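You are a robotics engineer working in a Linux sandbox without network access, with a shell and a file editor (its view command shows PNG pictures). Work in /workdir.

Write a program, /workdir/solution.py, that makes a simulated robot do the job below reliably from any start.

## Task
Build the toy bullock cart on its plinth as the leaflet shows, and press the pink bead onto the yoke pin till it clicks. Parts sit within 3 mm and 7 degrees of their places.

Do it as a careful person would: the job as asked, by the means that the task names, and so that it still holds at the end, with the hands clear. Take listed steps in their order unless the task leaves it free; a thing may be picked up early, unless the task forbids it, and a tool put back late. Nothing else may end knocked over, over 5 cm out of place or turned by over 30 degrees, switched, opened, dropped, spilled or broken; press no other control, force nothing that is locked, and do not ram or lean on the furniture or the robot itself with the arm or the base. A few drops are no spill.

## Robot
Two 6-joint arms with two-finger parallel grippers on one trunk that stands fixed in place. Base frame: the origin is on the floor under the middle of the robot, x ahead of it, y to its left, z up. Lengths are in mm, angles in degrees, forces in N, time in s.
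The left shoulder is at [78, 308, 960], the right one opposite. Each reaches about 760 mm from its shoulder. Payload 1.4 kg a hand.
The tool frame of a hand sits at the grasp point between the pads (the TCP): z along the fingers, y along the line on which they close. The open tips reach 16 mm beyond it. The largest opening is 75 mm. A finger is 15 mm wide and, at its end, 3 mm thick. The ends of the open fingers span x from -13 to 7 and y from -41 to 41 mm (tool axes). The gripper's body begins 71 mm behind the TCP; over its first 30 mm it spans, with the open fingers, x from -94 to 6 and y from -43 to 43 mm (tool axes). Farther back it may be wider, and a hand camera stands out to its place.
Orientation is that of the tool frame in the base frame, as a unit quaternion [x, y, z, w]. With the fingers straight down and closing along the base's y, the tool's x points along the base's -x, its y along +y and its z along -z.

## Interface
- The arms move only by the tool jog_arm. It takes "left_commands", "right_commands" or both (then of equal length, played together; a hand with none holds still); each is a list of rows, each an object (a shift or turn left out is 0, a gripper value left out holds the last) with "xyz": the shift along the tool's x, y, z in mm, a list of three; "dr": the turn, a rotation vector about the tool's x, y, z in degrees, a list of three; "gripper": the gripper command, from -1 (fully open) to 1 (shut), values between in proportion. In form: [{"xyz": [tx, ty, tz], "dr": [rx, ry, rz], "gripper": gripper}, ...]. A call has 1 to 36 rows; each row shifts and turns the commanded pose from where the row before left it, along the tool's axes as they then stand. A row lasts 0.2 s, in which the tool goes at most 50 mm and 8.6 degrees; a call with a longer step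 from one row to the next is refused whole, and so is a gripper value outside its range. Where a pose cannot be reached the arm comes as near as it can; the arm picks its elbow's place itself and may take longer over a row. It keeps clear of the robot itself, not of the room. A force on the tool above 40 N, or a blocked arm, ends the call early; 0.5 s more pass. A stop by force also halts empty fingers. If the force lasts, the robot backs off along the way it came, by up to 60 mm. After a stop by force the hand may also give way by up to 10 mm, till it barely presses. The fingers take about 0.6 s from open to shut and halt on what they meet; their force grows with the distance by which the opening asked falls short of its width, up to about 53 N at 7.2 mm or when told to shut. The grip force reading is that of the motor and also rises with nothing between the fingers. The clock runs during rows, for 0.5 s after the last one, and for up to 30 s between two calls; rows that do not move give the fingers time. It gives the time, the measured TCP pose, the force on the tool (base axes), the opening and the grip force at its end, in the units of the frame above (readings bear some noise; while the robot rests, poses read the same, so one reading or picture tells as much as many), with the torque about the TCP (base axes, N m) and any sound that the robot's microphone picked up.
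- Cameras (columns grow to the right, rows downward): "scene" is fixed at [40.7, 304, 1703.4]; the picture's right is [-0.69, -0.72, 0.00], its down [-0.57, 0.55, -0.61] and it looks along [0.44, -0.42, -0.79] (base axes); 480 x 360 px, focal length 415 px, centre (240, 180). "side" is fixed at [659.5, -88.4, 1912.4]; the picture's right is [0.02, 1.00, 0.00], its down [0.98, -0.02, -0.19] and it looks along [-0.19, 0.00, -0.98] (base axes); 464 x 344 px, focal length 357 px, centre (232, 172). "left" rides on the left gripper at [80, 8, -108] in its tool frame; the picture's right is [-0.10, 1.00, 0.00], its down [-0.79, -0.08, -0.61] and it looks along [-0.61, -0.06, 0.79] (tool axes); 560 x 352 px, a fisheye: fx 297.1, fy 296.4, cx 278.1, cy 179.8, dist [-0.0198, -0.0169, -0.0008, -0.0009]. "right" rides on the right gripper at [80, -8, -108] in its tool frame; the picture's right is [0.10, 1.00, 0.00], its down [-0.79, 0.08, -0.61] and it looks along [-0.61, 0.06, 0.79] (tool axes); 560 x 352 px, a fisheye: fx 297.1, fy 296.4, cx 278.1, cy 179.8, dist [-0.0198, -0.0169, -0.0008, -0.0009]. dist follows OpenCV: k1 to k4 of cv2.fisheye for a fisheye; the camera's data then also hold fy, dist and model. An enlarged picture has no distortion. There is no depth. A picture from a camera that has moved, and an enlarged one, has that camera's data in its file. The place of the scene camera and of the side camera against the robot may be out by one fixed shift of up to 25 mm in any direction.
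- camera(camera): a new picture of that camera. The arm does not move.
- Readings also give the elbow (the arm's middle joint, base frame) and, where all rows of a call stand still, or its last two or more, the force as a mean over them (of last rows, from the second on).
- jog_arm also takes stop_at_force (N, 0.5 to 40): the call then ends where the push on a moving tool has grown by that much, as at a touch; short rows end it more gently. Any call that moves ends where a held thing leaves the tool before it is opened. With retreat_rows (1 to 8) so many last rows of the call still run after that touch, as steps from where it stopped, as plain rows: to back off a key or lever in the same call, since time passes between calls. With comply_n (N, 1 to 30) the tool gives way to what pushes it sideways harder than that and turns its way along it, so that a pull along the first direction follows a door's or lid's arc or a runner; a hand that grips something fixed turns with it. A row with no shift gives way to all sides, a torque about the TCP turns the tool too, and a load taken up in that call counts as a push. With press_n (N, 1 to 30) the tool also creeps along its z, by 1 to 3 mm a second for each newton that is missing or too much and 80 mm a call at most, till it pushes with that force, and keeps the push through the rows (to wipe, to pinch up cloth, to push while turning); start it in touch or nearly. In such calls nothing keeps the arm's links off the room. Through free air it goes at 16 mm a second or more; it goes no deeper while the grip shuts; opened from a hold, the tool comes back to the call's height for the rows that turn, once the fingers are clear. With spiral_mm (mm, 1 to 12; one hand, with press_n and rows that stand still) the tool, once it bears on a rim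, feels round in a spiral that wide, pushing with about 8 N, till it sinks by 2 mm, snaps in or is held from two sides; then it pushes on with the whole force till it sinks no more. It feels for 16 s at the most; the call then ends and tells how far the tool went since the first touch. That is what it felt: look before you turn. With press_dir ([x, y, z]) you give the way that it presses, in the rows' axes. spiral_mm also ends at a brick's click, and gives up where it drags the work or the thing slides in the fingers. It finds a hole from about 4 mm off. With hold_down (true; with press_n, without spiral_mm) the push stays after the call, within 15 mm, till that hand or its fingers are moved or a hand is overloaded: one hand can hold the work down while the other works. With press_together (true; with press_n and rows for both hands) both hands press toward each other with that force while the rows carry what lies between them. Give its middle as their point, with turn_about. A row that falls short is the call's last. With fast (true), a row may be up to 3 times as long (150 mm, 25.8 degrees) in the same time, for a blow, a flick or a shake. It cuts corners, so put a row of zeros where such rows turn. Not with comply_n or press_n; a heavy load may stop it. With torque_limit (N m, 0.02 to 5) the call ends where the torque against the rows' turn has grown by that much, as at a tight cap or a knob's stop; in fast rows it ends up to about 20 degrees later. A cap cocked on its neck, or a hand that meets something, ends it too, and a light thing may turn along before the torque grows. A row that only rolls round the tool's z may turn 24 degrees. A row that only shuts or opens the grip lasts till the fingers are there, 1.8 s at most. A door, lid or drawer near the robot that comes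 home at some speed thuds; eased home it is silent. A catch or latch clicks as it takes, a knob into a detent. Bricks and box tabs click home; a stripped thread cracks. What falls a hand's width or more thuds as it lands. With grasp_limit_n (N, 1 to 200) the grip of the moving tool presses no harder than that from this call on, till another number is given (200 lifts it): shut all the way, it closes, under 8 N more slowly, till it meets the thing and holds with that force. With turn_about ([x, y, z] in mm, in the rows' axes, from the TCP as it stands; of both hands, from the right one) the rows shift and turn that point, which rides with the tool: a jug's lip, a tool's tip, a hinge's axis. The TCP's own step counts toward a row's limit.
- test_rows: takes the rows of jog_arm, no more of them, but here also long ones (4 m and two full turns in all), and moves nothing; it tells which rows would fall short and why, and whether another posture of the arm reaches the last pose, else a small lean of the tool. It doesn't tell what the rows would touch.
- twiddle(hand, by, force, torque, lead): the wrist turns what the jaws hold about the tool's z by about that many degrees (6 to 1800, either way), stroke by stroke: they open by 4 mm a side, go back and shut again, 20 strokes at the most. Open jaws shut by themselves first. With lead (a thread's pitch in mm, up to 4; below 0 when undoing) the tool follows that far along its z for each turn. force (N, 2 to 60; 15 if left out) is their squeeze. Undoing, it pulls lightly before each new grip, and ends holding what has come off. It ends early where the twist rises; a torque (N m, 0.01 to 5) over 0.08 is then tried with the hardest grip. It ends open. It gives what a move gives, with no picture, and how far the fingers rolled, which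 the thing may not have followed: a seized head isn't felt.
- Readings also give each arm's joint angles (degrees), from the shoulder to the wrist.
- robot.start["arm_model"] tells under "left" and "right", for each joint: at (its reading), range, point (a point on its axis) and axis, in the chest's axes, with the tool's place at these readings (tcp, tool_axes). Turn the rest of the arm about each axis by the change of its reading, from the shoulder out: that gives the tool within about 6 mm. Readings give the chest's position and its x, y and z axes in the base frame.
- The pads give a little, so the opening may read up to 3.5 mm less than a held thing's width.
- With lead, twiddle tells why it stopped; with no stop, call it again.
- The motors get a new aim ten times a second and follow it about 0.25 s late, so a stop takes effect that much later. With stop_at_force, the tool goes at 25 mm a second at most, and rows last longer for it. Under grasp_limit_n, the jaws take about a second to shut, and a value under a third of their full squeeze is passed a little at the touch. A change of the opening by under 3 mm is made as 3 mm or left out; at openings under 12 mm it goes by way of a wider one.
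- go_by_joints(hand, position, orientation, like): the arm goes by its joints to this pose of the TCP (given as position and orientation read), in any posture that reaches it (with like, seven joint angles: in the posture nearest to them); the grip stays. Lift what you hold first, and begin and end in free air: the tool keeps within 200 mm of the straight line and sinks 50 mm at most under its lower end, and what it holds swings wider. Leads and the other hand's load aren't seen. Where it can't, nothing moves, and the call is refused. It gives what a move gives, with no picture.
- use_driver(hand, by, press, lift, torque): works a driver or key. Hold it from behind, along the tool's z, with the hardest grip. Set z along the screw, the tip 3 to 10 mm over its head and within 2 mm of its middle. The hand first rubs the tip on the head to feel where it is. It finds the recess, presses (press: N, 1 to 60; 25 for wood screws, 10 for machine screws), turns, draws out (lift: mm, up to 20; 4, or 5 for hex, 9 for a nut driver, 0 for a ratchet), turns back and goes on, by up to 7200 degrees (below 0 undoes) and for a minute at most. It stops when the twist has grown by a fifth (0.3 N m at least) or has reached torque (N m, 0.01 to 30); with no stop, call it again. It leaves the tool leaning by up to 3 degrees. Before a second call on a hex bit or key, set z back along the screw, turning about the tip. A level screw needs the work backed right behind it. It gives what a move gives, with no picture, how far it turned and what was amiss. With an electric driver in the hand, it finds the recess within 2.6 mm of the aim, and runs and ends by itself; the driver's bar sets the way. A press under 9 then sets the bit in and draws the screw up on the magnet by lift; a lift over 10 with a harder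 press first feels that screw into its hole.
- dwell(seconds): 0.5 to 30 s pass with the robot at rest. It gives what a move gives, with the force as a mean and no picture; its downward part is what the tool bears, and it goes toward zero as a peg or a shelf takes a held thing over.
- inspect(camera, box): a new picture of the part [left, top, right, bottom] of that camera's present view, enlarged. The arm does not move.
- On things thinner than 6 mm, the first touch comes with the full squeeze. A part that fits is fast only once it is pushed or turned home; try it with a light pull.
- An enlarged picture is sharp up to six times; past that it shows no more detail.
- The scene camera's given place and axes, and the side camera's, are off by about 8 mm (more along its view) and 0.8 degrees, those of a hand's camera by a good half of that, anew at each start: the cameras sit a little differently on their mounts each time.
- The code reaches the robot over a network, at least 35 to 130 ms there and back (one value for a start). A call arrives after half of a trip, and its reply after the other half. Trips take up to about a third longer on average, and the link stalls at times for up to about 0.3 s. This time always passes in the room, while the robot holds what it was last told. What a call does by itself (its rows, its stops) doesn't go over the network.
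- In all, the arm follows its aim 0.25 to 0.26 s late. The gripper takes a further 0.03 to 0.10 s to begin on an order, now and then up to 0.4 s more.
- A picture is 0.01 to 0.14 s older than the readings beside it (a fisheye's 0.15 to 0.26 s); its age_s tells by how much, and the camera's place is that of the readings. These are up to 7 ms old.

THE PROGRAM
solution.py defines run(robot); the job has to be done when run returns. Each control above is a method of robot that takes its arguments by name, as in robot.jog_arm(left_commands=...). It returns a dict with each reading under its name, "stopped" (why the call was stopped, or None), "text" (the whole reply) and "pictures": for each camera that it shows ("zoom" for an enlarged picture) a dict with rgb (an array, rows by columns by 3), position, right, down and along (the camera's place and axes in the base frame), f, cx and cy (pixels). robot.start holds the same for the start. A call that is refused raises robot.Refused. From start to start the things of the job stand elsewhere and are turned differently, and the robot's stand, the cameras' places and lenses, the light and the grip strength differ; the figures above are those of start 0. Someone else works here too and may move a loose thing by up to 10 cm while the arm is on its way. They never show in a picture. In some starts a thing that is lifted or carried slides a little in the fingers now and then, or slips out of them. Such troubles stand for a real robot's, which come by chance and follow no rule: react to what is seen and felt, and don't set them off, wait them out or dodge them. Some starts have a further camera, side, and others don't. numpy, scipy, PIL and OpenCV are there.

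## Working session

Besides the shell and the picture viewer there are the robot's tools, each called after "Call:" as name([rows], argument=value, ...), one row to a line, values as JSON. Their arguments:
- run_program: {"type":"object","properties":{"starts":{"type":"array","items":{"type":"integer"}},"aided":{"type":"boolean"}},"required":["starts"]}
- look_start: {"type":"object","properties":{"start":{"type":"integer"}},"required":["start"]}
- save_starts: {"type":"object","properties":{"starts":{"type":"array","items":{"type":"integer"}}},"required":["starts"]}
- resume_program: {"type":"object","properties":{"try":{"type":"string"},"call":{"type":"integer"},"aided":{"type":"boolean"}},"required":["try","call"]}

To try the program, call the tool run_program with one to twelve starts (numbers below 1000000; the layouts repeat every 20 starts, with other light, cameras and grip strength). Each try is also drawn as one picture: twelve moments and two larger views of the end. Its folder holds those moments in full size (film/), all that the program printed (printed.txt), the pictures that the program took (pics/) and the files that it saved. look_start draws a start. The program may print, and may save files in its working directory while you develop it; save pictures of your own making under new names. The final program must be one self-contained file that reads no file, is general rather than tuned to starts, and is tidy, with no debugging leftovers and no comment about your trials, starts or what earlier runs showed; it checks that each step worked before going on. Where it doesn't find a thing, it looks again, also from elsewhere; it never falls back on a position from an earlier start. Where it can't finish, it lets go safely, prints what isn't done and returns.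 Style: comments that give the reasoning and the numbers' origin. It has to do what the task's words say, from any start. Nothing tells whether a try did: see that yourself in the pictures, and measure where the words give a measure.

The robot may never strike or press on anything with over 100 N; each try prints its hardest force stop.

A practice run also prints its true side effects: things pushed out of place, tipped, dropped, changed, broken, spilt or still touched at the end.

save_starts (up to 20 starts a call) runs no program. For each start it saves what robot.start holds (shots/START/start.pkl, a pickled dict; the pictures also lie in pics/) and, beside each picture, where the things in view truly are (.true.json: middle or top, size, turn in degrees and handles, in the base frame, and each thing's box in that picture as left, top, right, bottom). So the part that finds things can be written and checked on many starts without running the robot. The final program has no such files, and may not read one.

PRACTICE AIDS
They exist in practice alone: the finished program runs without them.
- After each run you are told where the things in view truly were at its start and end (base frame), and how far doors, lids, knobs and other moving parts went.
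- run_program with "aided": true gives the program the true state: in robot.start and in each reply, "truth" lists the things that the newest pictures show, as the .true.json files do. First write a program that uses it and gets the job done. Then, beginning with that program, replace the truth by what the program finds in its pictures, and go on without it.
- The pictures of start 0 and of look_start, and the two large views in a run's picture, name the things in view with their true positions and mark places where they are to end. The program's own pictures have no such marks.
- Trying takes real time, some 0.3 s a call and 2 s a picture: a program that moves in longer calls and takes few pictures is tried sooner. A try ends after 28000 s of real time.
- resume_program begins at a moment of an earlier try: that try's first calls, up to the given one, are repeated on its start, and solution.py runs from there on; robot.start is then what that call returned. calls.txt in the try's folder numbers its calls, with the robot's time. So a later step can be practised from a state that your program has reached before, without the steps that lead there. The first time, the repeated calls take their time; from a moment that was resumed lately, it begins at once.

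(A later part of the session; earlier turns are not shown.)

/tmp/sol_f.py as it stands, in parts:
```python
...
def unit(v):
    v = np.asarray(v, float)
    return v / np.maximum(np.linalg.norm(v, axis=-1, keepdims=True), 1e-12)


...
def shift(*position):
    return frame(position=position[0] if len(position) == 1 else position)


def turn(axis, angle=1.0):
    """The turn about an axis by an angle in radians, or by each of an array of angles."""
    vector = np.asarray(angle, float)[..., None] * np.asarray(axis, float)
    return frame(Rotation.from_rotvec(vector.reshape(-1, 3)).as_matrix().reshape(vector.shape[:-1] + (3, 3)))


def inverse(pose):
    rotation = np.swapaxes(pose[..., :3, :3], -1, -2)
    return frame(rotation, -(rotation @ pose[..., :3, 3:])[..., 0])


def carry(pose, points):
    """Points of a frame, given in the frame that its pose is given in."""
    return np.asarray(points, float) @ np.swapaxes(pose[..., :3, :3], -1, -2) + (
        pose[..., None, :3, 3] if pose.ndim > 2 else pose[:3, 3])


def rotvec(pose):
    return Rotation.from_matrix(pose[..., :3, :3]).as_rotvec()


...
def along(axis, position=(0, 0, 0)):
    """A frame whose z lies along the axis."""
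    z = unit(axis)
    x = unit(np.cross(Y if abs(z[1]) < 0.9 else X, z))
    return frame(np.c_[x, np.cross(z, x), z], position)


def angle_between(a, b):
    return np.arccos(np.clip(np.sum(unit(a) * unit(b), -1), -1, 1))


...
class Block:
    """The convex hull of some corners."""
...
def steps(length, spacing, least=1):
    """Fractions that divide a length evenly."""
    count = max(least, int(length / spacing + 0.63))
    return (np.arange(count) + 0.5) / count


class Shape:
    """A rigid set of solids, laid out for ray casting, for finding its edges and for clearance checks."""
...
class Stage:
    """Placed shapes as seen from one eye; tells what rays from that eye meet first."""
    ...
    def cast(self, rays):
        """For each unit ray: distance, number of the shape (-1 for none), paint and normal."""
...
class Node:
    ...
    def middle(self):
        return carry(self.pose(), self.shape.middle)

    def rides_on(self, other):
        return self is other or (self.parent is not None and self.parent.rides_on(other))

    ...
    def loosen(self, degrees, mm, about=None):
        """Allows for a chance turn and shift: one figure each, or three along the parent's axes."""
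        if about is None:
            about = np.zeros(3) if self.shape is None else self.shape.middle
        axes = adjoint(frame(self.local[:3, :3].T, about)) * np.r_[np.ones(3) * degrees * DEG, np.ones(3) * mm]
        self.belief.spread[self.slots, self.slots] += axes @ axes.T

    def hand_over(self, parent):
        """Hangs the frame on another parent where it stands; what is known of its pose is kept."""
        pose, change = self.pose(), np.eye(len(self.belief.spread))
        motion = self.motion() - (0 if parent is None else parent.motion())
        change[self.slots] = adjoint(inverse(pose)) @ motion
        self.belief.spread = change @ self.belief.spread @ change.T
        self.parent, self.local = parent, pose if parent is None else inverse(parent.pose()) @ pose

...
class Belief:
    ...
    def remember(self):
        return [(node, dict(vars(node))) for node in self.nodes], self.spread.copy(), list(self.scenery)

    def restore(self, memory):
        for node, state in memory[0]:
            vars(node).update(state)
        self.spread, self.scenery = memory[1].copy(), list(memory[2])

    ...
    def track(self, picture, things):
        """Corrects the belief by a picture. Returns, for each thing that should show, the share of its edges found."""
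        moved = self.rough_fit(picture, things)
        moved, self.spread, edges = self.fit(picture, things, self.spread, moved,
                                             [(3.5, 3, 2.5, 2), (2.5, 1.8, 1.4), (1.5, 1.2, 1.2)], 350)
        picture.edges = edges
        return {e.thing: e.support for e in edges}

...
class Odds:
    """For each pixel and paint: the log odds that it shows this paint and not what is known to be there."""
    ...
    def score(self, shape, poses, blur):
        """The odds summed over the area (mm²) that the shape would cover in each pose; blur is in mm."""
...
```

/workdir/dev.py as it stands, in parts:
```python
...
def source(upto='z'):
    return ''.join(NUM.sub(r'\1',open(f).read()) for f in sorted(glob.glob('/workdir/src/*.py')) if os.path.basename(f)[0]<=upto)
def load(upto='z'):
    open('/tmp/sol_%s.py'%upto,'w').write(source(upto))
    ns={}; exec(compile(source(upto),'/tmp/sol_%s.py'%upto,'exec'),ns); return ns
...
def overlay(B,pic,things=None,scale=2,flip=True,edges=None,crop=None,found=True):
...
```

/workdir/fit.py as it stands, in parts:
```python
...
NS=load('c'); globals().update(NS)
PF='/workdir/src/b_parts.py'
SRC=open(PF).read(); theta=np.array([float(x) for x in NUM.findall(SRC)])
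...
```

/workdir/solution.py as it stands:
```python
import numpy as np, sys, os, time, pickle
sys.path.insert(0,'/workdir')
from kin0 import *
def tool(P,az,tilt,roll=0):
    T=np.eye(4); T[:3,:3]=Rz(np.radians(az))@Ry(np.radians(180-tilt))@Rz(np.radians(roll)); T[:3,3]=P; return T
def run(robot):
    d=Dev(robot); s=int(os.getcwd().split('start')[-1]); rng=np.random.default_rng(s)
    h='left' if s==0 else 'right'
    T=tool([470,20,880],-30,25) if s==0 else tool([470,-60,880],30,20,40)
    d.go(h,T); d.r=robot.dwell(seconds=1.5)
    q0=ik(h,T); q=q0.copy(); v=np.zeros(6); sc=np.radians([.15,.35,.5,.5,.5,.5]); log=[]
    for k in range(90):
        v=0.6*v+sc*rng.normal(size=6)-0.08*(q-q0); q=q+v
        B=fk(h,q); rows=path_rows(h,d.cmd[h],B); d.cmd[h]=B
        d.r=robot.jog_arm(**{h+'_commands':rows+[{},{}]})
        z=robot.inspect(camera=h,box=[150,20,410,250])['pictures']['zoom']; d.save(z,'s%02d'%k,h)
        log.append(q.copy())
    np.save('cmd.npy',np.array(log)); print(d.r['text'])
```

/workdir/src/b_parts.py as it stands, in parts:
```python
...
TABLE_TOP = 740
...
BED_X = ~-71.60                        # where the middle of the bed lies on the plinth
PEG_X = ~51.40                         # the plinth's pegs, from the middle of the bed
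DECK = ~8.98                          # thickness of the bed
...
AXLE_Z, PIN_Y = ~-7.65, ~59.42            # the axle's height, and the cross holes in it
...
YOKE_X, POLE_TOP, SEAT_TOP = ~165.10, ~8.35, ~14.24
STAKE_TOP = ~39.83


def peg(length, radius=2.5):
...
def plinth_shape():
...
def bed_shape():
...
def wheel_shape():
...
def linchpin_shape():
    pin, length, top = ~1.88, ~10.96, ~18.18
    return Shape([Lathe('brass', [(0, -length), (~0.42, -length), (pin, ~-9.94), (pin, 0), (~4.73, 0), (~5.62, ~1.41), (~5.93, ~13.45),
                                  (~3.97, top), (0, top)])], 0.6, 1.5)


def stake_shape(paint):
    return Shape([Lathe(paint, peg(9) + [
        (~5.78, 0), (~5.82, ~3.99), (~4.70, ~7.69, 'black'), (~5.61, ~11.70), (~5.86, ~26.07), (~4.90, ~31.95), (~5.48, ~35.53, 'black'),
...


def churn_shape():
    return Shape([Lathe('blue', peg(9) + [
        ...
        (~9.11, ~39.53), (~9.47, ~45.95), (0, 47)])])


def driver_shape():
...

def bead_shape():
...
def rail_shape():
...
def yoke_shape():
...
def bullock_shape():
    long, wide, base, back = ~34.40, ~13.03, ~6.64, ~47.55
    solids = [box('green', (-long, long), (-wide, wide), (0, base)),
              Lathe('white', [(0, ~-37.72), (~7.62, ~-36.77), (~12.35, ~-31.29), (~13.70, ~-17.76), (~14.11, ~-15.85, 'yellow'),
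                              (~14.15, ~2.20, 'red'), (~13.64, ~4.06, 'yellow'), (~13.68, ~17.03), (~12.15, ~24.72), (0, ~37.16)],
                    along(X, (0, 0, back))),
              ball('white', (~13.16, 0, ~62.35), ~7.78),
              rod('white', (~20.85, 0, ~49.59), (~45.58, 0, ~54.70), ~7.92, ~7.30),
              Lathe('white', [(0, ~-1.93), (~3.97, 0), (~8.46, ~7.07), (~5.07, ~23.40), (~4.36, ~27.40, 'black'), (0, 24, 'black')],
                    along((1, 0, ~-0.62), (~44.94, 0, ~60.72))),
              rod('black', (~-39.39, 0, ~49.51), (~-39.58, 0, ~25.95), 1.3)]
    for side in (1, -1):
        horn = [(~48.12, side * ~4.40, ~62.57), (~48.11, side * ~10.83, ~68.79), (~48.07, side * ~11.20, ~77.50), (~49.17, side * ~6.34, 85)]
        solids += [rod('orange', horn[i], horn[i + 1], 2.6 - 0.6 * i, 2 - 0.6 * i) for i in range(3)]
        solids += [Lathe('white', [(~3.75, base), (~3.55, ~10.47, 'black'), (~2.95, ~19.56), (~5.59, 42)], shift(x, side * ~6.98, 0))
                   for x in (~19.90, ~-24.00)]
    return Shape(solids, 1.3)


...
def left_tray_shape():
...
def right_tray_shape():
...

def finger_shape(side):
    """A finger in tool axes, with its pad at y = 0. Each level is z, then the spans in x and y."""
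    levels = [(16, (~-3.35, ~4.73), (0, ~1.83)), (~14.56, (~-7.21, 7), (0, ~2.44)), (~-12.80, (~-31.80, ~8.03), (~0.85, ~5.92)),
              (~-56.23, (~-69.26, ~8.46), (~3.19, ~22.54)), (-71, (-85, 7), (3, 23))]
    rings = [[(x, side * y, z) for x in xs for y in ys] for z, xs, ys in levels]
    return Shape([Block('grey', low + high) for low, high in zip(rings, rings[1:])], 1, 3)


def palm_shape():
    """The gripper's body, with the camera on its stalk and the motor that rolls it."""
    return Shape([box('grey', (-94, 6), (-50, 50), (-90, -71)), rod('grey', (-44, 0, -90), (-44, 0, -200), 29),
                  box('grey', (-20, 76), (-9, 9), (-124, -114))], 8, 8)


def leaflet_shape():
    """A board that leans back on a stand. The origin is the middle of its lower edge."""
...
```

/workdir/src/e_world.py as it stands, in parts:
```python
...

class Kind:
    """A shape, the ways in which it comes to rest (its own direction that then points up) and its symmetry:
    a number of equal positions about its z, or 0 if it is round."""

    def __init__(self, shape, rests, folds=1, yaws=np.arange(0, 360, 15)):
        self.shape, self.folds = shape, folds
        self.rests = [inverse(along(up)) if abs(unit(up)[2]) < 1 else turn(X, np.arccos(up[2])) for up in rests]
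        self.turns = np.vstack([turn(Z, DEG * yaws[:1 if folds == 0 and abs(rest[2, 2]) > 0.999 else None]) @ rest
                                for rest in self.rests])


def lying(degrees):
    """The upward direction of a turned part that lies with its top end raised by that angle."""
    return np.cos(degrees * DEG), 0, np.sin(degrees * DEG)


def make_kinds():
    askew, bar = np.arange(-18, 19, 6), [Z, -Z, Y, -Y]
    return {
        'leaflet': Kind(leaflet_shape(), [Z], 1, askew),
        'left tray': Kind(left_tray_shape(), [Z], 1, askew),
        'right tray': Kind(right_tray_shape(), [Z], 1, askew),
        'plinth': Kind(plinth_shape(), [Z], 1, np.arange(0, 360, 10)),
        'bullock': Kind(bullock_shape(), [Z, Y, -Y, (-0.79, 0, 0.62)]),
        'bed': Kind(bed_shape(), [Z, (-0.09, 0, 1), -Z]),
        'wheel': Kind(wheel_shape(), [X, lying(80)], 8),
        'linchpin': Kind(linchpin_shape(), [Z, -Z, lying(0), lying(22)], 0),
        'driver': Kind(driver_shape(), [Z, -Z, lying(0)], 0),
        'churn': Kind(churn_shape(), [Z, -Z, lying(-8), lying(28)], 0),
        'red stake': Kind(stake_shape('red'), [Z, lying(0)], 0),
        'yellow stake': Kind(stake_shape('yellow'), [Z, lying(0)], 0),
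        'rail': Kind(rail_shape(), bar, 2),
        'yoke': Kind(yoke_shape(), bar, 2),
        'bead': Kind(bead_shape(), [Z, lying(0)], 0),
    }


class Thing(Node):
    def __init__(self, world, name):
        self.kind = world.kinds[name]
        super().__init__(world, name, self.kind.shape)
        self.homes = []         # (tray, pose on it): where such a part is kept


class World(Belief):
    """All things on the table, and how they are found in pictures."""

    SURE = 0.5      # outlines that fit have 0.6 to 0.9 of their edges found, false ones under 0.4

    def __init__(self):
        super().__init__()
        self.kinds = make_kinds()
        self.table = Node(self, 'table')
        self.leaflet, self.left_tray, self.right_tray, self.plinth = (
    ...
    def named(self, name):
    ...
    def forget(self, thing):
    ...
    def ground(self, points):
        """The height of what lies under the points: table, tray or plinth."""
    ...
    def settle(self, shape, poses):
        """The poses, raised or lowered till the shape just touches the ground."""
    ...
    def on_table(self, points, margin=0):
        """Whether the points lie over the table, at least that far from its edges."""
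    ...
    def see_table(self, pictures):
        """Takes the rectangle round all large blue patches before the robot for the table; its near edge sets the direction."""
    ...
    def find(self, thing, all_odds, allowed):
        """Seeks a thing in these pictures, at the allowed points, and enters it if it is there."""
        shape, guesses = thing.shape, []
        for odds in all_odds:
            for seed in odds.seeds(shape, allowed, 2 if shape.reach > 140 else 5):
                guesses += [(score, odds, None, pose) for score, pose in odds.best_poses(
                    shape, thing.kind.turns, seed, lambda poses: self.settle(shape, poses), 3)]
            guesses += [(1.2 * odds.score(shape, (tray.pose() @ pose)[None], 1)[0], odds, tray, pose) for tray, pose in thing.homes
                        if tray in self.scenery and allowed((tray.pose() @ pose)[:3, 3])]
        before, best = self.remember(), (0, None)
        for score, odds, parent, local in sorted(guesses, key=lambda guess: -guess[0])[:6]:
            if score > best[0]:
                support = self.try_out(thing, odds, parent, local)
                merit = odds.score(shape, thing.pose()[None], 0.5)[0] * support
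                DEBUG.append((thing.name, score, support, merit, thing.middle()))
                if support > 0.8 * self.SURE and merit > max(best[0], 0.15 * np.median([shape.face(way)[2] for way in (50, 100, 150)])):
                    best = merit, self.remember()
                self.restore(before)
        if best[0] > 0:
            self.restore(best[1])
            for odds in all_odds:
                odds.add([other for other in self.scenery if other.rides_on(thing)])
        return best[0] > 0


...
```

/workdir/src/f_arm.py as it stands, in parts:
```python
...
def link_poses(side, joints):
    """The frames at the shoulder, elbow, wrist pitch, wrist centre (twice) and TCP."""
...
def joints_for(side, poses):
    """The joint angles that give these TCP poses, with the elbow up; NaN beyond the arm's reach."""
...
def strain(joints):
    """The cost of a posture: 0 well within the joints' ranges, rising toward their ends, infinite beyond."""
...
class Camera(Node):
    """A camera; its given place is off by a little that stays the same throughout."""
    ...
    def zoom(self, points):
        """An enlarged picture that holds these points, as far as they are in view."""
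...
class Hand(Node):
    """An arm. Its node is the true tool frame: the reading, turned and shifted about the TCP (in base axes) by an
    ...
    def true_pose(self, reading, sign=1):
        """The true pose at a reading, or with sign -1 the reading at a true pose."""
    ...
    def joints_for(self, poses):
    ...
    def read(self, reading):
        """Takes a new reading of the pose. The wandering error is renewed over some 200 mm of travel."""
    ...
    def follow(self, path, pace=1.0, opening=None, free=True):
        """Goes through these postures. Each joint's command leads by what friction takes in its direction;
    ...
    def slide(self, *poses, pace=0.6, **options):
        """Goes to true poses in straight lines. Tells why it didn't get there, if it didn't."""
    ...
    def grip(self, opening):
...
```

```bash
cd /workdir && python3 - <<'E'
s=open('src/e_world.py').read()
a=s.index('class Kind:'); b=s.index('class Thing(')
s=s[:a]+'''class Kind:
    """A shape with the ways in which it comes to rest, each as its own direction that then points up (it may be put
    down in the first few, the steady ones), its number of equal positions about z, and where it can be pinched."""

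    ROUND = 24

    def __init__(self, shape, rests, steady=1, folds=1, pinches=(), yaws=np.arange(0, 360, 15)):
        self.shape, self.pinches, self.grasps = shape, pinches, None
        self.copies = turn(Z, np.arange(folds) * 2 * np.pi / folds)
        rests = [inverse(along(up)) if abs(unit(up)[2]) < 1 else turn(X, np.arccos(up[2])) for up in rests]
        turns = [turn(Z, DEG * yaws[:1 if folds == self.ROUND and abs(rest[2, 2]) > 0.999 else None]) @ rest for rest in rests]
        self.turns, self.steady_turns = np.vstack(turns), np.vstack([some[::2] for some in turns[:steady]])


def lying(degrees):
    """The upward direction of a turned part that lies with its top end raised by that angle."""
    return np.cos(degrees * DEG), 0, np.sin(degrees * DEG)


def pinches_round(axis, point, across, cost=0.0):
    """Pinches (point, line of closing, cost) all round a turned stretch."""
    return [(point, turn(axis, angle * DEG)[:3, :3] @ across, cost) for angle in range(0, 180, 15)]


def bar_pinches(places, height):
    """A bar is best held by two faces; if the arm can't reach so, two opposite edges will do."""
    return [((x, 0, height / 2), (0, np.cos(angle * DEG), np.sin(angle * DEG)), cost + extra) for x, cost in places
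            for angle, extra in ((0, 0), (90, 0), (20, 5), (-20, 5), (32, 5), (-32, 5))]


def make_kinds():
    askew, bar, endless = np.arange(-18, 19, 6), [Z, Y, -Y, -Z], Kind.ROUND

    def turned(shape, rests, steady, *heights):
        return Kind(shape, rests, steady, endless, [((0, 0, z), Y, cost) for z, cost in heights])

    return {
        'leaflet': Kind(leaflet_shape(), [Z], yaws=askew),
        'left tray': Kind(left_tray_shape(), [Z], yaws=askew),
        'right tray': Kind(right_tray_shape(), [Z], yaws=askew),
        'plinth': Kind(plinth_shape(), [Z], 1, 1, pinches_round(Z, (BED_X + PEG_X, 0, 61), Y), np.arange(0, 360, 10)),
        'bullock': Kind(bullock_shape(), [Z, Y, -Y, (-0.79, 0, 0.62)], 3, 1,
                        [pinch for x in (-12, -3, 8) for pinch in pinches_round(X, (x, 0, BACK), Y)]),
        'bed': Kind(bed_shape(), [(-0.09, 0, 1), Z, -Z], 1, 1, [((x, 0, DECK / 2), Y, 0) for x in (-20, 20)]
                    + [pinch for y in (-46, 46) for pinch in pinches_round(Y, (0, y, AXLE_Z), X, 3)]),
        'wheel': Kind(wheel_shape(), [lying(80), lying(-80), X], 2, endless, [((37, 0, 0), Z, 0)]),
        'linchpin': turned(linchpin_shape(), [lying(0), Z, -Z, lying(22)], 1, (9, 0)),
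        'driver': turned(driver_shape(), [lying(0), Z, -Z], 1, (57.5, 0.3), (31, 0), (9, 0.5)),
        'churn': turned(churn_shape(), [lying(-8), Z, -Z, lying(28)], 1, (42.5, 0), (14.5, 0.3)),
        'red stake': turned(stake_shape('red'), [lying(0), Z], 1, (34, 0), (22, 0.2)),
        'yellow stake': turned(stake_shape('yellow'), [lying(0), Z], 1, (34, 0), (22, 0.2)),
        'rail': Kind(rail_shape(), bar, 3, 2, bar_pinches([(0, 0), (14, 0.5)], 8)),
        'yoke': Kind(yoke_shape(), bar, 3, 2, bar_pinches([(17, 0), (22, 0.5)], 6.7)),
        'bead': turned(bead_shape(), [lying(0), Z], 2, (9.5, 0)),
    }


'''+s[b:]
s=s.replace("merit = odds.score(shape, thing.pose()[None], 0.5)[0] * support","merit = odds.score(shape, thing.pose()[None], 0.5)[0] * support ** 3").replace("0.15 * np.median","0.06 * np.median")
open('src/e_world.py','w').write(s)
s=open('src/b_parts.py').read()
s=s.replace("    long, wide, base, back = ~34.40, ~13.03, ~6.64, ~47.55","    long, wide, base = ~34.40, ~13.03, ~6.64").replace("along(X, (0, 0, back))","along(X, (0, 0, BACK))").replace("STAKE_TOP = ~39.83\n","STAKE_TOP = ~39.83\nBACK = ~47.55                          # height of the axis of a bullock's body\n")
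a=s.index('def finger_shape'); b=s.index('def palm_shape')
s=s[:a]+'''# A finger in tool axes, with its pad at y = 0. Each level is z, then the spans in x and in y.
FINGER = np.array([(-71, -85, 7, 3, 23), (-56.2, -69.3, 8.5, 3.2, 22.5), (-12.8, -31.8, 8, 0.85, 5.9), (14.6, -7.2, 7, 0, 2.4),
                   (16, -3.4, 4.7, 0, 1.8)])


def finger_spans(z):
    return [np.interp(z, FINGER[:, 0], span) for span in FINGER.T[1:]]


def finger_shape(side):
    rings = [[(x, side * y, level[0]) for x in level[1:3] for y in level[3:]] for level in FINGER]
    return Shape([Block('grey', low + high) for low, high in zip(rings, rings[1:])], 1, 3)


'''+s[b:]
open('src/b_parts.py','w').write(s)
E
cat > src/g_plan.py <<'E'


# ---------------------------------------------------------------- planning grasps and ways

class Grasps:
    """All ways to hold a kind of part: tool poses in its frame (grasps, symmetric copies), widths and costs."""

    def __init__(self, kind):
        points, found = kind.shape.points, []
        for point, closing, cost in kind.pinches:
            for side in (1, -1)[:1 if len(kind.copies) == Kind.ROUND and closing[2] == 0 else 2]:
                across = along(side * np.array(closing), point) @ turn(X, 90 * DEG)
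                x, y, z = carry(inverse(across), points).T
                width = 2 * abs(y[(np.hypot(x, z) < 4) & (abs(y) < OPEN / 2)]).max()
                if cost >= 5:       # by two edges
                    width = 2 * abs(y[np.hypot(x, z) < 7]).max()
                near = points[abs(y) > width / 2 - 0.5]
                for angle, depth in itertools.product(range(0, 360, 12), (3, 8, 11.5)):
                    tool = across @ turn(Y, angle * DEG) @ shift(0, 0, -depth)
                    if self.fits(carry(inverse(tool), near), width) and carry(inverse(tool), kind.shape.extremes)[:, 2].min() > -62:
                        found.append((tool, width, cost + 0.8 * (depth / 11.5) ** 4, depth))
        tools, self.widths, self.costs, self.depths = map(np.array, zip(*found))
        self.tools = kind.copies @ tools[:, None]

    @staticmethod
    def fits(points, width):
        """Whether fingers that close to that width meet the part nowhere but at the pinch."""
        x, y, z = points.T
        back, front, inner, outer = finger_spans(z)
        gap = abs(y) - width / 2
        return not np.any((z < 17.5) & (x > back - 1.5) & (x < front + 1.5) & (gap > inner + 0.7) & (gap < outer + 8))


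def hand_balls():
    """Balls (x, y, z, radius, finger) that cover the hand, with margins that grow away from the fingertips."""
    balls, z = [], 14.0
    while z > -70:
        back, front, _, outer = finger_spans(z)
        radius = max(2, 0.5 * outer)
        balls += [(x, side * (outer - radius), z, radius + 0.5 + 0.05 * (16 - z), side) for side in (1, -1)
                  for x in np.linspace(back + radius, front - radius, int((front - back) / radius / 1.9) + 1)]
        z -= 1.7 * radius
    balls += [(x, y, -83, 19, 0) for x in (-84, -57, -30, -3) for y in (-39, -13, 13, 39)]
    balls += [(-44, 0, z, 38, 0) for z in (-110, -135)] + [(-44, 0, -166, 54, 0)]
    balls += [(x, 0, -119, 17, 0) for x in (10, 32, 54)] + [(x, y, -114, 21, 0) for x in (72, 84) for y in (-6, 6)]
    return np.array(balls)


HAND_BALLS = hand_balls()
CHEST_FRONT, CHEST_TOP = 125, 965


def arm_balls(side, joints, openings):
    """Centres and radii of the balls of the hand and the forearm, in each of these postures."""
    poses = link_poses(side, joints)
    centres = HAND_BALLS[:, :3] + np.asarray(openings)[..., None, None] / 2 * HAND_BALLS[:, 4:] * Y
    elbow, wrist = poses[1][:, None, :3, 3], poses[2][:, None, :3, 3]
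    forearm = wrist + np.linspace(0, 1, 6)[:, None] * (elbow - wrist)
    return np.hstack([carry(poses[-1], centres), forearm]), np.r_[HAND_BALLS[:, 3], np.full(6, 55)]


class Room:
    """Tells how far an arm stays from the things on the table, from the table and from the robot's chest."""

    FAR = 30

    def __init__(self, world, without=None):
        self.world = world
        self.tree = cKDTree(np.vstack([carry(thing.pose(), thing.shape.points) for thing in world.scenery
                                       if isinstance(thing, Thing) and not (without and thing.rides_on(without))]))

    def gaps(self, centres, radii):
        gaps = np.minimum(centres[..., 2] - TABLE_TOP, np.maximum(centres[..., 0] - CHEST_FRONT, centres[..., 2] - CHEST_TOP))
        for these in radii < 8, (radii >= 8) & (radii < 25), radii >= 25:
            if these.any():
                distances = self.tree.query(centres[:, these], distance_upper_bound=radii[these].max() + self.FAR)[0]
                gaps[:, these] = np.minimum(gaps[:, these], distances)
        return np.minimum((gaps - radii).min(1), self.FAR)

    def arm_gaps(self, hand, joints, openings):
        return self.gaps(*arm_balls(hand.side, joints, openings))

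    def costs(self, hand, tools, openings, lift, exact=True):
        """The cost of taking or leaving a part with the tool at each of these poses: the open hand comes or goes
        along its z, the part along the lift. If not exact, only the ground is reckoned with."""
        costs = np.full(len(tools), np.inf)
        tips = carry(tools, np.array([(x, y, 15) for x in (-6, 6) for y in (-1, 1)]) * np.c_[np.ones(len(tools)), openings / 2 + 2,
                                                                                       np.ones(len(tools))][:, None])
        index = np.flatnonzero((tools[:, 2, 2] < 0.1) & (tips[..., 2].min(1) > TABLE_TOP))
        joints = hand.joints_for(tools[index])
        index, joints = index[np.isfinite(strain(joints))], joints[np.isfinite(strain(joints))]
        postures = [joints, hand.joints_for(tools[index] @ shift(-BACK_OFF * Z)), hand.joints_for(shift(lift) @ tools[index])]
        lean = angle_between(tools[index, :3, 2], -Z) / (50 * DEG)
        costs[index] = np.max([strain(joints) for joints in postures], 0) + lean ** 2
        keep = np.isfinite(costs[index])
        postures.insert(1, (postures[0] + postures[1]) / 2)
        for joints in postures if exact else postures[:1]:
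            these = index[keep]
            if len(these):
                centres, radii = arm_balls(hand.side, joints[keep], openings[these])
                gaps = self.gaps(centres, radii) if exact else (centres[..., 2] - self.world.ground(centres) - radii).min(1)
                costs[these] += np.where(gaps > 0, (4 if joints is postures[0] else 1) * np.exp(-gaps / 3), np.inf)
                keep = np.isfinite(costs[index])
        return costs


BACK_OFF = 45       # how far from a grasp the open hand waits


class Station:
    """A pose in which a part rests: on the ground (no base), or fitted to a base along the entry, that deep."""

    def __init__(self, base, local, entry=Z, depth=0.0):
        self.base, self.local, self.entry, self.depth = base, local, np.array(entry, float), depth

    def pose(self):
        return self.local if self.base is None else self.base.pose() @ self.local

    def way_out(self):
        return self.entry if self.base is None else self.base.pose()[:3, :3] @ self.entry

    def lift(self):
        return (self.depth + 22) * self.way_out()


class Route:
    """The cheapest way to bring a part to one of its goals, if need be by putting it down and taking it anew."""

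    REGRASP = 7

    def __init__(self, world, hands, part, goals, spare):
        self.world, self.hands, self.part, self.goals, self.spare = world, hands, part, goals, spare
        self.room = Room(world, part)
        if part.kind.grasps is None:
            part.kind.grasps = Grasps(part.kind)
        self.grasps, self.stations = part.kind.grasps, list(goals)
        self.tables, self.exact = [self.table(goal, True).min(-1) for goal in goals], set(range(len(goals)))

    def opening(self, width, station):
        """Fingers that leave a fitted part open less than those that come for a loose one."""
        return np.clip(width + (7 if station in self.goals else self.spare), 13, OPEN)

    def table(self, station, exact):
        """Costs by hand, grasp and symmetric copy."""
        tools, shape = (station.pose() @ self.grasps.tools).reshape(-1, 4, 4), self.grasps.tools.shape[:2]
        openings = self.opening(np.repeat(self.grasps.widths, shape[1]), station)
        return np.array([self.room.costs(hand, tools, openings, station.lift(), exact).reshape(shape) + self.grasps.costs[:, None] / 2
                         for hand in self.hands])

    def spots(self):
        """Free, level places within easy reach, with the part in all its steady poses; and the free holes made for it."""
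        world, shape = self.world, self.part.shape
        grid = np.array([(x, y, 0.0) for x in range(260, 580, 15) for y in range(-600, 600, 15)])
        rims = world.ground(grid[:, None] + (shape.reach + 8) * SPREAD_OUT[::5])
        grid[:, 2] = rims.max(1)
        others = self.room.tree.data[self.room.tree.data[:, 2] > world.ground(self.room.tree.data) + 3]
        free = cKDTree(others[:, :2]).query(grid[:, :2])[0] - shape.reach
        handy = abs(np.hypot(grid[:, 0] - 60, abs(grid[:, 1]) - 300) - 420)
        worth = np.minimum(free, 60) - 0.15 * handy
        worth[(np.ptp(rims, axis=1) > 0) | (free < 12) | ~world.on_table(grid, shape.reach + 30)] = -np.inf
        stations = [Station(tray, pose, Z, -shape.points[:, 2].min()) for tray, pose in self.part.homes
                    if len(self.part.kind.copies) == Kind.ROUND and pose[2, 3] == 0
                    and self.room.tree.query(carry(tray.pose() @ pose, 20 * Z))[0] > 14]
        for side in (1, 1, 1, -1, -1, -1, 0, 0):        # some for each hand, some between them
            here = np.where(side * grid[:, 1] > 0 if side else abs(grid[:, 1]) < 220, worth, -np.inf)
            if here.max() > -np.inf:
                point = grid[here.argmax()]
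                worth[np.linalg.norm(grid - point, axis=1) < 90] = -np.inf
                poses = world.settle(shape, shift(point) @ self.part.kind.steady_turns @ shift(-shape.middle))
                stations += [Station(None, pose) for pose in poses]
        return stations

    def best(self, first_costs):
        """The number of the best next station and the whole cost, given what it costs to get to each station."""
        totals = first_costs(True)
        if totals[:len(self.goals)].min() < self.REGRASP + 2:
            return totals[:len(self.goals)].argmin(), totals[:len(self.goals)].min()
        if len(self.stations) == len(self.goals):
            self.stations += self.spots()
            self.tables += [self.table(station, False).min(-1) for station in self.stations[len(self.goals):]]
        while True:
            tables = np.array(self.tables)
            to_go = np.where(np.arange(len(tables)) < len(self.goals), 0, np.inf)
            for _ in range(3):
                holding = (tables + to_go[:, None, None]).min(0)
                to_go = np.minimum(to_go, (tables + holding).min((1, 2)) + self.REGRASP)
            totals = first_costs(False) + to_go
            chain = [totals.argmin()]
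            while chain[-1] >= len(self.goals) and len(chain) < 4:
                chain.append(np.argmin((tables[chain[-1]] + tables).min((1, 2)) + to_go + np.isin(range(len(tables)), chain) * 99))
            if self.exact.issuperset(chain) or totals.min() == np.inf:
                return chain[0], totals.min()
            for number in set(chain) - self.exact:
                self.tables[number] = self.table(self.stations[number], True).min(-1)
                self.exact.add(number)

    def pick(self, station, penalty):
        """The hand, the grasp's number and its tool pose (in the part's frame) to take the part from where it rests."""
        table = self.table(station, True) + penalty
        number, cost = self.best(lambda _: (table.min(-1) + np.array(self.tables)).min((1, 2)))
        if cost == np.inf:
            return None
        hand, grasp, copy = np.unravel_index(np.argmin(table + self.tables[number][..., None]), table.shape)
        self.cost, self.next = cost, self.stations[number]
        return self.hands[hand], grasp, self.grasps.tools[grasp, copy]

    def put(self, hand):
        """The next station for the part as it really sits in the hand, and the symmetric copy to go for."""
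        tools, known = self.part.kind.copies @ inverse(self.part.local), {}

        def costs(number):
            station, exact = self.stations[number], number in self.exact
            if (number, exact) not in known:
                openings = np.full(len(tools), self.opening(hand.width + 1, station))
                known[number, exact] = self.room.costs(hand, station.pose() @ tools, openings, station.lift(), exact)
            return known[number, exact]

        number, cost = self.best(lambda _: np.array([costs(number).min() for number in range(len(self.stations))]))
        return None if cost == np.inf else (self.stations[number], self.part.kind.copies[costs(number).argmin()])
E
cat > t_plan.py <<'E'
import sys,time; sys.path.insert(0,'/workdir')
from dev import *
globals().update(load('g'))
t=time.time(); W=World(); print('world',time.time()-t, len(HAND_BALLS))
for n,k in W.kinds.items():
    if k.pinches:
        t=time.time(); g=Grasps(k); print(n,g.tools.shape[:2],np.unique(g.widths.round(1)),'%.1f s'%(time.time()-t))
E
python3 t_plan.py
```

```text
world 0.20979785919189453 184
plinth (588, 1) [15.7 15.8] 1.0 s
bullock (1008, 1) [27.3 28.2 28.3 42.8 42.9 44.6] 0.6 s
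bed (1862, 1) [ 9.7 59.9] 0.8 s
wheel (122, 24) [7.9] 0.0 s
linchpin (90, 24) [11.8] 0.0 s
driver (268, 24) [21.7 23.5 23.7] 0.0 s
churn (149, 24) [18.8 27. ] 0.0 s
red stake (180, 24) [11.2 11.7] 0.0 s
yellow stake (180, 24) [11.2 11.7] 0.0 s
rail (2088, 2) [ 8.   8.1 12.  14.  14.4] 0.2 s
yoke (1816, 2) [ 6.7 11.4 13.  13.2] 0.2 s
bead (90, 24) [15.1] 0.0 s
```

```bash
cd /workdir && cat > src/h_move.py <<'E'


# ---------------------------------------------------------------- getting about, and looking

class Trouble(Exception):
    """A step didn't go as planned; the message tells what was seen or felt."""


def around(point, radius):
    return point + radius * SPREAD_OUT


class Robot:
    """Both arms and all cameras, with what is known of the things."""

    PARKED = np.array([75, -5, 95, 80, 0, 0]) * DEG       # the left hand up and out to its side

    def __init__(self, robot):
        self.world = World()
        self.hands = [Hand(self.world, robot, name) for name in ('left', 'right')]
        self.cameras = [Camera(self.world, robot, name) for name in ('scene', 'side') if name in robot.start['pictures']]
        self.not_at = {name: [] for name in self.world.kinds}      # places that looked right from afar, and weren't

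    def other(self, hand):
        return self.hands[hand is self.hands[0]]

    def balls(self, hand, joints, opening):
        """The balls that cover an arm and what it holds, in each of these postures."""
        centres, radii = arm_balls(hand.side, joints, np.full(len(joints), opening))
        if hand.held is not None:
            points = hand.held.shape.points
            points = np.vstack([points[(steps(100, 1) * len(points)).astype(int)], hand.held.shape.extremes[::2]])
            centres = np.hstack([centres, carry(link_poses(hand.side, joints)[-1] @ hand.held.local, points)])
            radii = np.r_[radii, np.full(len(points), 2)]
        tools = link_poses(hand.side, joints)[-1]
        return carry(hand.true_pose(tools) @ inverse(tools), centres), radii

    def gaps_between_arms(self, hand, joints):
        other = self.other(hand)
        (mine, radii), (others, other_radii) = self.balls(hand, joints, OPEN), self.balls(other, other.joints[None], other.width)
        some, few = np.flatnonzero((radii > 10) | (np.arange(len(radii)) % 6 == 0)), (other_radii > 10) | (np.arange(len(other_radii)) % 6 == 0)
        distances = np.linalg.norm(mine[:, some, None] - others[0, few], axis=-1)
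        return (distances - radii[some, None] - other_radii[few]).min((1, 2))

    def way_to(self, hand, goal, opening):
        """Postures that lead to the goal clear of all things, by raising the arm at either end if need be."""
        room, best = Room(self.world, hand.held), (-np.inf,)
        for first, last in sorted(itertools.product((0, 6, 13, 22, 34), repeat=2), key=sum):
            path = [hand.joints] + [joints - up * DEG * np.eye(6)[1] for joints, up in ((hand.joints, first), (goal, last)) if up] + [goal]
            joints = np.vstack([np.linspace(a, b, int(abs(b - a).max() / (2 * DEG)) + 2) for a, b in zip(path, path[1:])])
            centres, radii = self.balls(hand, joints, max(opening, hand.width))
            gaps = room.gaps(centres, radii)
            # Near its ends a way can't be clearer than they are.
            travel = np.r_[0, np.cumsum(np.linalg.norm(np.diff(centres[:, 0], axis=0), axis=1))]
            needed = np.minimum(np.minimum(gaps[0] + 0.15 * travel, gaps[-1] + 0.15 * (travel[-1] - travel)), Room.FAR) - 4
            if (gaps - needed).min() > best[0]:
                best = (gaps - needed).min(), path[1:], joints
            if best[0] >= 0:
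                break
        return best[1:]

    def travel(self, hand, goal, opening=None, leeway=45):
        """Takes an arm through free air to a posture; the other arm makes way if it has to."""
        if not np.all(np.isfinite(goal)):
            raise Trouble('the place is out of reach')
        path, joints = self.way_to(hand, goal, hand.width if opening is None else opening)
        if self.gaps_between_arms(hand, joints).min() < min(leeway, self.gaps_between_arms(hand, joints[:1])[0] - 5):
            self.park(self.other(hand))
        stopped = hand.follow(path, opening=opening)
        if stopped:
            raise Trouble(f'the {hand.name} arm was stopped on its way: {stopped}')

    def park(self, hand):
        goal = self.PARKED * (hand.side, 1, 1, 1, 1, 1)
        if abs(goal - hand.joints).max() > 5 * DEG:
            hand.follow(self.way_to(hand, goal, hand.width)[0])

    def seen_share(self, eye, points, without):
        """The share of the points that nothing hides from the eye."""
        shown = [(thing.shape, thing.pose()) for thing in self.world.scenery if thing not in without.body]
        return np.mean(Stage(shown, eye).cast(unit(points - eye))[0] > np.linalg.norm(points - eye, axis=1) - 3)

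    def view(self, hands, points, distances, steep, across=None):
        """Brings the camera of one of these empty hands to where it sees the points, looking down about that
        steeply (degrees) and, if a line of sight is given, across that line. Returns the hand, or None."""
        target, options, room = points.mean(0), [], Room(self.world)
        azimuth, down, roll, distance = (grid.ravel() for grid in np.meshgrid(
            np.arange(-120, 121, 15) * DEG, np.arange(20, 90, 11) * DEG, np.arange(-90, 91, 30) * DEG, distances))
        # The fingers fill one half of the picture, so the target goes into the other half.
        cameras = (shift(target) @ turn(Z, azimuth) @ turn(Y, down + 90 * DEG) @ turn(Z, roll + 90 * DEG)
                   @ shift(-distance[:, None] * Z) @ turn(X, -15 * DEG))
        for hand in hands:
            joints = hand.joints_for(cameras @ inverse(hand.camera.local))
            costs = (strain(joints) + ((down / DEG - steep) / 25) ** 2 + (distance - distances[0]) / 100
                     + np.linalg.norm(joints - hand.joints, axis=1))
            if across is not None:
                costs += 4 * dot(unit(target - cameras[:, :3, 3]), across) ** 2
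            best = np.argsort(np.nan_to_num(costs, nan=np.inf))[:min(300, np.isfinite(costs).sum())]
            if len(best):
                apart = self.gaps_between_arms(hand, joints[best]) > (60 if len(hands) == 1 else -np.inf)
                best = best[apart & (room.gaps(*self.balls(hand, joints[best], OPEN)) > 22)]
                options += [(costs[k], hand, joints[k], cameras[k, :3, 3]) for k in best]
        best = (np.inf, None, None)
        for cost, hand, joints, eye in sorted(options, key=lambda option: option[0])[:60]:
            if cost < best[0]:
                best = min(best, (cost + 8 * (1 - self.seen_share(eye, points, hand)), hand, joints), key=lambda option: option[0])
        if best[1] is not None:
            self.travel(best[1], best[2], OPEN)
        return best[1]

    def look(self, camera, points):
        """Takes a picture of these points and corrects the belief by it."""
        picture = camera.zoom(points)
        fingers = [finger for hand in self.hands for finger in hand.fingers if camera.hand is not None]
        picture.support = self.world.track(picture, [thing for thing in self.world.scenery if isinstance(thing, Thing)] + fingers)
        return picture

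    def allowed(self, thing):
        """Where a thing can be: the trays stand to either side, the leaflet behind."""
        low, high = {'left tray': ((330, 100), (750, 520)), 'right tray': ((330, -550), (750, -130)), 'plinth': ((280, -300), (750, 250)),
                     'leaflet': ((680, -500), (1100, 500))}.get(thing.name, ((200, -750), (850, 750)))

        def allowed(points):
            fine = np.all((points[..., :2] > low) & (points[..., :2] < high), -1)
            for place in self.not_at[thing.name]:
                fine = fine & (np.linalg.norm((points - place)[..., :2], axis=-1) > 18)
            return fine
        return allowed

    def seek_in(self, pictures, things):
        world = self.world
        all_odds = [Odds(picture, world.scenery) for picture in pictures]
        for thing in things:
            if thing not in world.scenery and world.find(thing, all_odds, self.allowed(thing)):
                thing.checked = False
                if thing.shape.reach > 140:
                    for picture in pictures:
                        world.track(picture, [other for other in world.scenery if other.rides_on(thing)])

    @staticmethod
    def patch(x, y, half_x, half_y):
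        return np.array([(x + a, y + b, z) for a in (-half_x, half_x) for b in (-half_y, half_y) for z in (TABLE_TOP, TABLE_TOP + 60)])

    def search(self, things, near=None):
        """Seeks whichever of these things have no known place: with the fixed cameras, then from above with a hand."""
        world = self.world

        def missing():
            return [thing for thing in things if thing not in world.scenery]

        for camera in self.cameras:
            if missing():
                for hand in self.hands:
                    self.park(hand)
                pictures = [self.look(camera, self.patch(520, y, 260, 250)) for y in (-400, -30, 340)]
                if world.table not in world.scenery:
                    wide = camera.zoom(self.patch(620, 0, 400, 700) + 250 * np.outer(np.arange(8) == 7, Z))
                    world.see_table(pictures + [wide])
                    self.seek_in(pictures, [world.left_tray, world.right_tray, world.plinth])
                    self.seek_in([wide], [world.leaflet])
                self.seek_in(pictures, things)
        edge = world.table.pose()[0, 3] + world.table.shape.points[:, 0].min()
        places = [np.array([edge + x, y, TABLE_TOP + 20]) for x in (110, 330) for y in (-480, -240, 0, 240, 480)]
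        while missing() and places:
            first = missing()[0]
            hint = near if near is not None else (500, 350 if first.name in ('linchpin', 'bead') else -450, TABLE_TOP)
            place = places.pop(np.argmin(np.linalg.norm(np.subtract(places, hint), axis=1)))
            hand = self.view(self.hands, around(place + 70 * Z, 1)[:1], (300, 360), 70)
            if hand is not None:
                self.seek_in([self.look(hand.camera, self.patch(*place[:2], 140, 150))], things)
        return not missing()

    def refind(self, thing, picture, radius):
        """Finds a thing anew near its believed place, however it may lie there."""
        world, place, before = self.world, thing.middle(), self.world.remember()
        world.forget(thing)
        thing.checked = world.find(thing, [Odds(picture, world.scenery)],
                                   lambda points: np.linalg.norm((points - place)[..., :2], axis=-1) < radius)
        if not thing.checked:
            world.restore(before)
            return False
        world.scenery += [other for other in before[2] if other.rides_on(thing) and other not in world.scenery]
        return True

    def locate(self, thing):
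        """Makes sure, from near by, where and how a thing lies."""
        for _ in range(5):
            if thing in self.world.scenery and thing.checked:
                return
            if not self.search([thing], None if thing.parent is None and not thing.local[:3, 3].any() else thing.middle()):
                break
            place, reach = thing.middle(), thing.shape.reach
            hand = self.view(self.hands, around(place + reach * Z, 1)[:1], (170 + reach, 240 + reach, 320 + reach), 60)
            if hand is not None and (self.refind(thing, self.look(hand.camera, around(place, reach + 35)), 45)
                                     or self.refind(thing, self.look(hand.camera, around(place, reach + 110)), 140)):
                return
            self.not_at[thing.name].append(place)
            self.world.forget(thing)
        raise Trouble(f'the {thing.name} is nowhere to be seen')
E
python3 - <<'E'
s=open('/workdir/src/e_world.py').read()
s=s.replace("""        self.homes = []         # (tray, pose on it): where such a part is kept
""","""        self.homes = []         # (tray, pose on it): where such a part is kept
        self.checked = True     # false while its pose is only a guess from afar
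""")
open('/workdir/src/e_world.py','w').write(s)
E
cat > src/i_job.py <<'E'


# ---------------------------------------------------------------- picking and placing

class Job(Robot):
    def span(self, hand, part):
        """Points that a picture of the part at the fingertips has to hold."""
        return np.vstack([carry(part.pose(), part.shape.extremes), around(part.middle(), 45), around(hand.pose()[:3, 3], 40)])

    def pick(self, part, goals):
        """Takes a part in a way that leads to one of its goals. Returns the hand and the route."""
        world = self.world
        self.locate(part)
        for spare in (14, 8):
            route = Route(world, self.hands, part, goals, spare)
            stuck = part.parent is not None and len(part.kind.copies) == Kind.ROUND
            choice = route.pick(Station(None, part.pose(), Z, 11 if stuck else 0), 0)
            if choice:
                break
        else:
            raise Trouble(f'there is no way to take the {part.name} to its place')
        hand, number, grasp = choice
        width, planned = route.grasps.widths[number], part.pose()
        log('pick', part.name, hand.name, 'cost %.1f' % route.cost, 'direct' if route.next in goals else 'via', 'w %.1f' % width,
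            'tool z', (planned @ grasp)[:3, 2].round(2), 'q', (hand.joints_for(planned @ grasp) / DEG).round())
        self.travel(hand, hand.joints_for(planned @ grasp @ shift(-BACK_OFF * Z)), route.opening(width, None))
        part.loosen(1.5, 0.7)
        if self.look(hand.camera, self.span(hand, part)).support.get(part, 0) < 0.8 * world.SURE:
            part.checked = False
            raise Trouble(f'the {part.name} is not where it was')
        error = inverse(hand.pose() @ shift(BACK_OFF * Z)) @ part.pose() @ grasp
        path = [part.pose() @ grasp @ shift(-0.8 * BACK_OFF * Z)] if np.linalg.norm(error[:2, 3]) > 2.5 else []
        for _ in range(4):
            stopped = hand.slide(*path, part.pose() @ grasp)
            if stopped:
                hand.slide(hand.pose() @ shift(-BACK_OFF * Z))
                raise Trouble(f'the hand did not get to the {part.name}: {stopped}')
            part.loosen(1, 0.3)
            self.look(hand.camera, self.span(hand, part))
            error, path = inverse(hand.pose()) @ part.pose() @ grasp, []
            log('  grasp error', error[:3, 3].round(1), (rotvec(error) / DEG).round(1))
            if np.all(abs(error[:3, 3]) < (2, 1.8, 1.5 + 0.15 * (11.5 - route.grasps.depths[number]))):
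                break
        hand.grip(0)
        log('  width', hand.width)
        if not -4.5 < hand.width - width < 2.5:
            hand.grip(route.opening(width, None))
            hand.slide(hand.pose() @ shift(-BACK_OFF * Z))
            part.checked = False
            raise Trouble(f'the fingers closed to {hand.width:.0f} mm on the {part.name}, not to {width:.0f} mm')
        part.hand_over(hand)
        part.local = shift(-error[1, 3] * Y) @ part.local
        part.loosen(np.array([2.5, 2.5, 2.5]), np.array([0.6, 1, 0.6]))
        hand.held = part
        hand.slide(shift(35 * Z) @ hand.pose())
        self.look(hand.camera, self.span(hand, part))
        log('  in hand', (part.local @ grasp)[:3, 3].round(1), (rotvec(part.local @ grasp) / DEG).round(1))
        return hand, route

    def put_down(self, hand, station, copy):
        part = hand.held

        def tool(gap):
            return shift(gap * station.way_out()) @ station.pose() @ copy @ inverse(part.local)

        self.travel(hand, hand.joints_for(tool(25)))
        self.look(hand.camera, around(part.middle(), part.shape.reach + 80))
        hand.slide(tool(-2), free=False)
        self.release(hand, station)

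    def release(self, hand, station):
        part, hand.held = hand.held, None
        part.hand_over(station.base)
        hand.grip(np.clip(hand.width + 9, 13, OPEN))
        hand.slide(hand.pose() @ shift(-BACK_OFF * Z))
        part.loosen(3, 2)
        self.look(hand.camera, around(part.middle(), part.shape.reach + 40))

    def plinth_station(self):
        """Crosswise between the trays and near the table's edge, both arms reach every place on the cart."""
        world = self.world
        room, edge = Room(world, world.plinth), world.table.shape.points[:, 0].min()
        x, y, yaw = (grid.ravel() for grid in np.meshgrid(np.arange(80, 260, 10), np.arange(-100, 160, 10), np.arange(-10, 11, 5)))
        poses = world.table.pose() @ shift(np.c_[edge + x, y, 0 * x]) @ turn(Z, (yaw - 90) * DEG)
        points = room.tree.data[::3]
        points = points[(abs(points[:, 1]) < 400) & (points[:, 2] < TABLE_TOP + 40)]
        gaps = np.array([(abs(carry(inverse(pose), points)[:, :2]) - PLINTH_HALF - (0, 15)).max(1).min() for pose in poses])
        costs = abs(poses[:, 0, 3] - 390) / 25 + abs(poses[:, 1, 3] + 30) / 50 + abs(yaw) / 10 + 6 * np.exp(-gaps / 12)
        log('plinth to', poses[costs.argmin(), :3, 3].round(), yaw[costs.argmin()], 'gap', gaps[costs.argmin()])
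        return Station(None, poses[costs.argmin()])

    def survey(self):
        world = self.world
        self.search([world.left_tray, world.right_tray, world.plinth] + world.parts[len(world.racked):])


def log(*words):
    print(*words)
E
cat > hook.py <<'E'
"""dev hook: appended to the built solution; records replies, draws pictures, logs"""
import sys,os,time,pickle,numpy as np,cv2
sys.path.insert(0,'/workdir')
import dev
class Rec:
    def __init__(s,robot): s.robot=robot; s.start=robot.start; s.Refused=robot.Refused; s.n=0; s.t=0; s.f=open('replies.pkl','wb'); pickle.dump(('start',{},robot.start),s.f)
    def __getattr__(s,name):
        def call(**k):
            r=getattr(s.robot,name)(**k); s.n+=1; s.t=r.get('t',s.t); pickle.dump((name,k,r),s.f); s.f.flush(); s.last=r; return r
        return call
class Replay:
    class Refused(Exception): pass
    def __init__(s,run,upto=10**9): s.f=open('/workdir/runs/%s/replies.pkl'%run,'rb'); s.start=pickle.load(s.f)[2]; s.n=0; s.t=0; s.upto=upto
    def __getattr__(s,name):
        def call(**k):
            if s.n>=s.upto: raise EOFError
            n,k0,r=pickle.load(s.f); s.n+=1; s.t=r.get('t',s.t); s.last=r
            if n!=name: raise EOFError('diverged at %d: %s vs %s'%(s.n,n,name))
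            return r
        return call
def install(ns,robot,draw='o'):
    t0=time.time(); np.set_printoptions(suppress=True,linewidth=200,legacy='1.25')
    def log(*w): print('[%d %.0f/%.0f]'%(robot.n,robot.t,time.time()-t0),*w,flush=True)
    ns['log']=log
    if draw: os.makedirs(draw,exist_ok=True)
    look=ns['Robot'].look
    def look2(self,camera,points):
        p=look(self,camera,points)
        if draw:
            p.raw=robot.last['pictures']['zoom']['rgb']
            im=dev.overlay(self.world,p,scale=1.5,flip=camera.hand is not None,edges=getattr(p,'edges',[]))
            cv2.imwrite('%s/%04d.jpg'%(draw,robot.n),im[...,::-1],[1,88])
        log('    look',camera.name,' '.join('%s %.2f'%(t.name.split()[-1][:5],v) for t,v in p.support.items()))
        return p
    ns['Robot'].look=look2
    find=ns['World'].find
    def find2(self,thing,odds,allowed):
        del ns['DEBUG'][:]; r=find(self,thing,odds,allowed); b=sorted(ns['DEBUG'],key=lambda d:-d[3])[:2]
        log('    find',thing.name,r,(thing.middle().round(),thing.pose()[:3,2].round(2)) if r else '',['%.0f %.2f %.0f'%d[1:4] for d in b]); return r
    ns['World'].find=find2
    return log
E
cat > build.py <<'E'
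import sys,dev
tail=open(sys.argv[1]).read() if len(sys.argv)>1 else ''
open('/workdir/solution.py','w').write(dev.source()+tail)
E
cat > x1.py <<'E'


def run(robot):
    import sys; sys.path.insert(0,'/workdir'); import hook
    robot=hook.Rec(robot); hook.install(globals(),robot)
    job=Job(robot); w=job.world
    job.survey()
    goal=job.plinth_station()
    hand,route=job.pick(w.plinth,[goal])
    job.put_down(hand,*route.put(hand))
    log('plinth',w.plinth.pose()[:3,3])
    part=w.named('bullock')[0]
    goals=[Station(w.plinth,shift(POCKET_X,y,POCKET_FLOOR),Z,10) for y in (POCKET_Y,)]
    hand,route=job.pick(part,goals)
    log(route.put(hand))
E
python3 build.py x1.py; python3 -c "import ast;ast.parse(open('/workdir/solution.py').read())"
```

```text
(no output)
```

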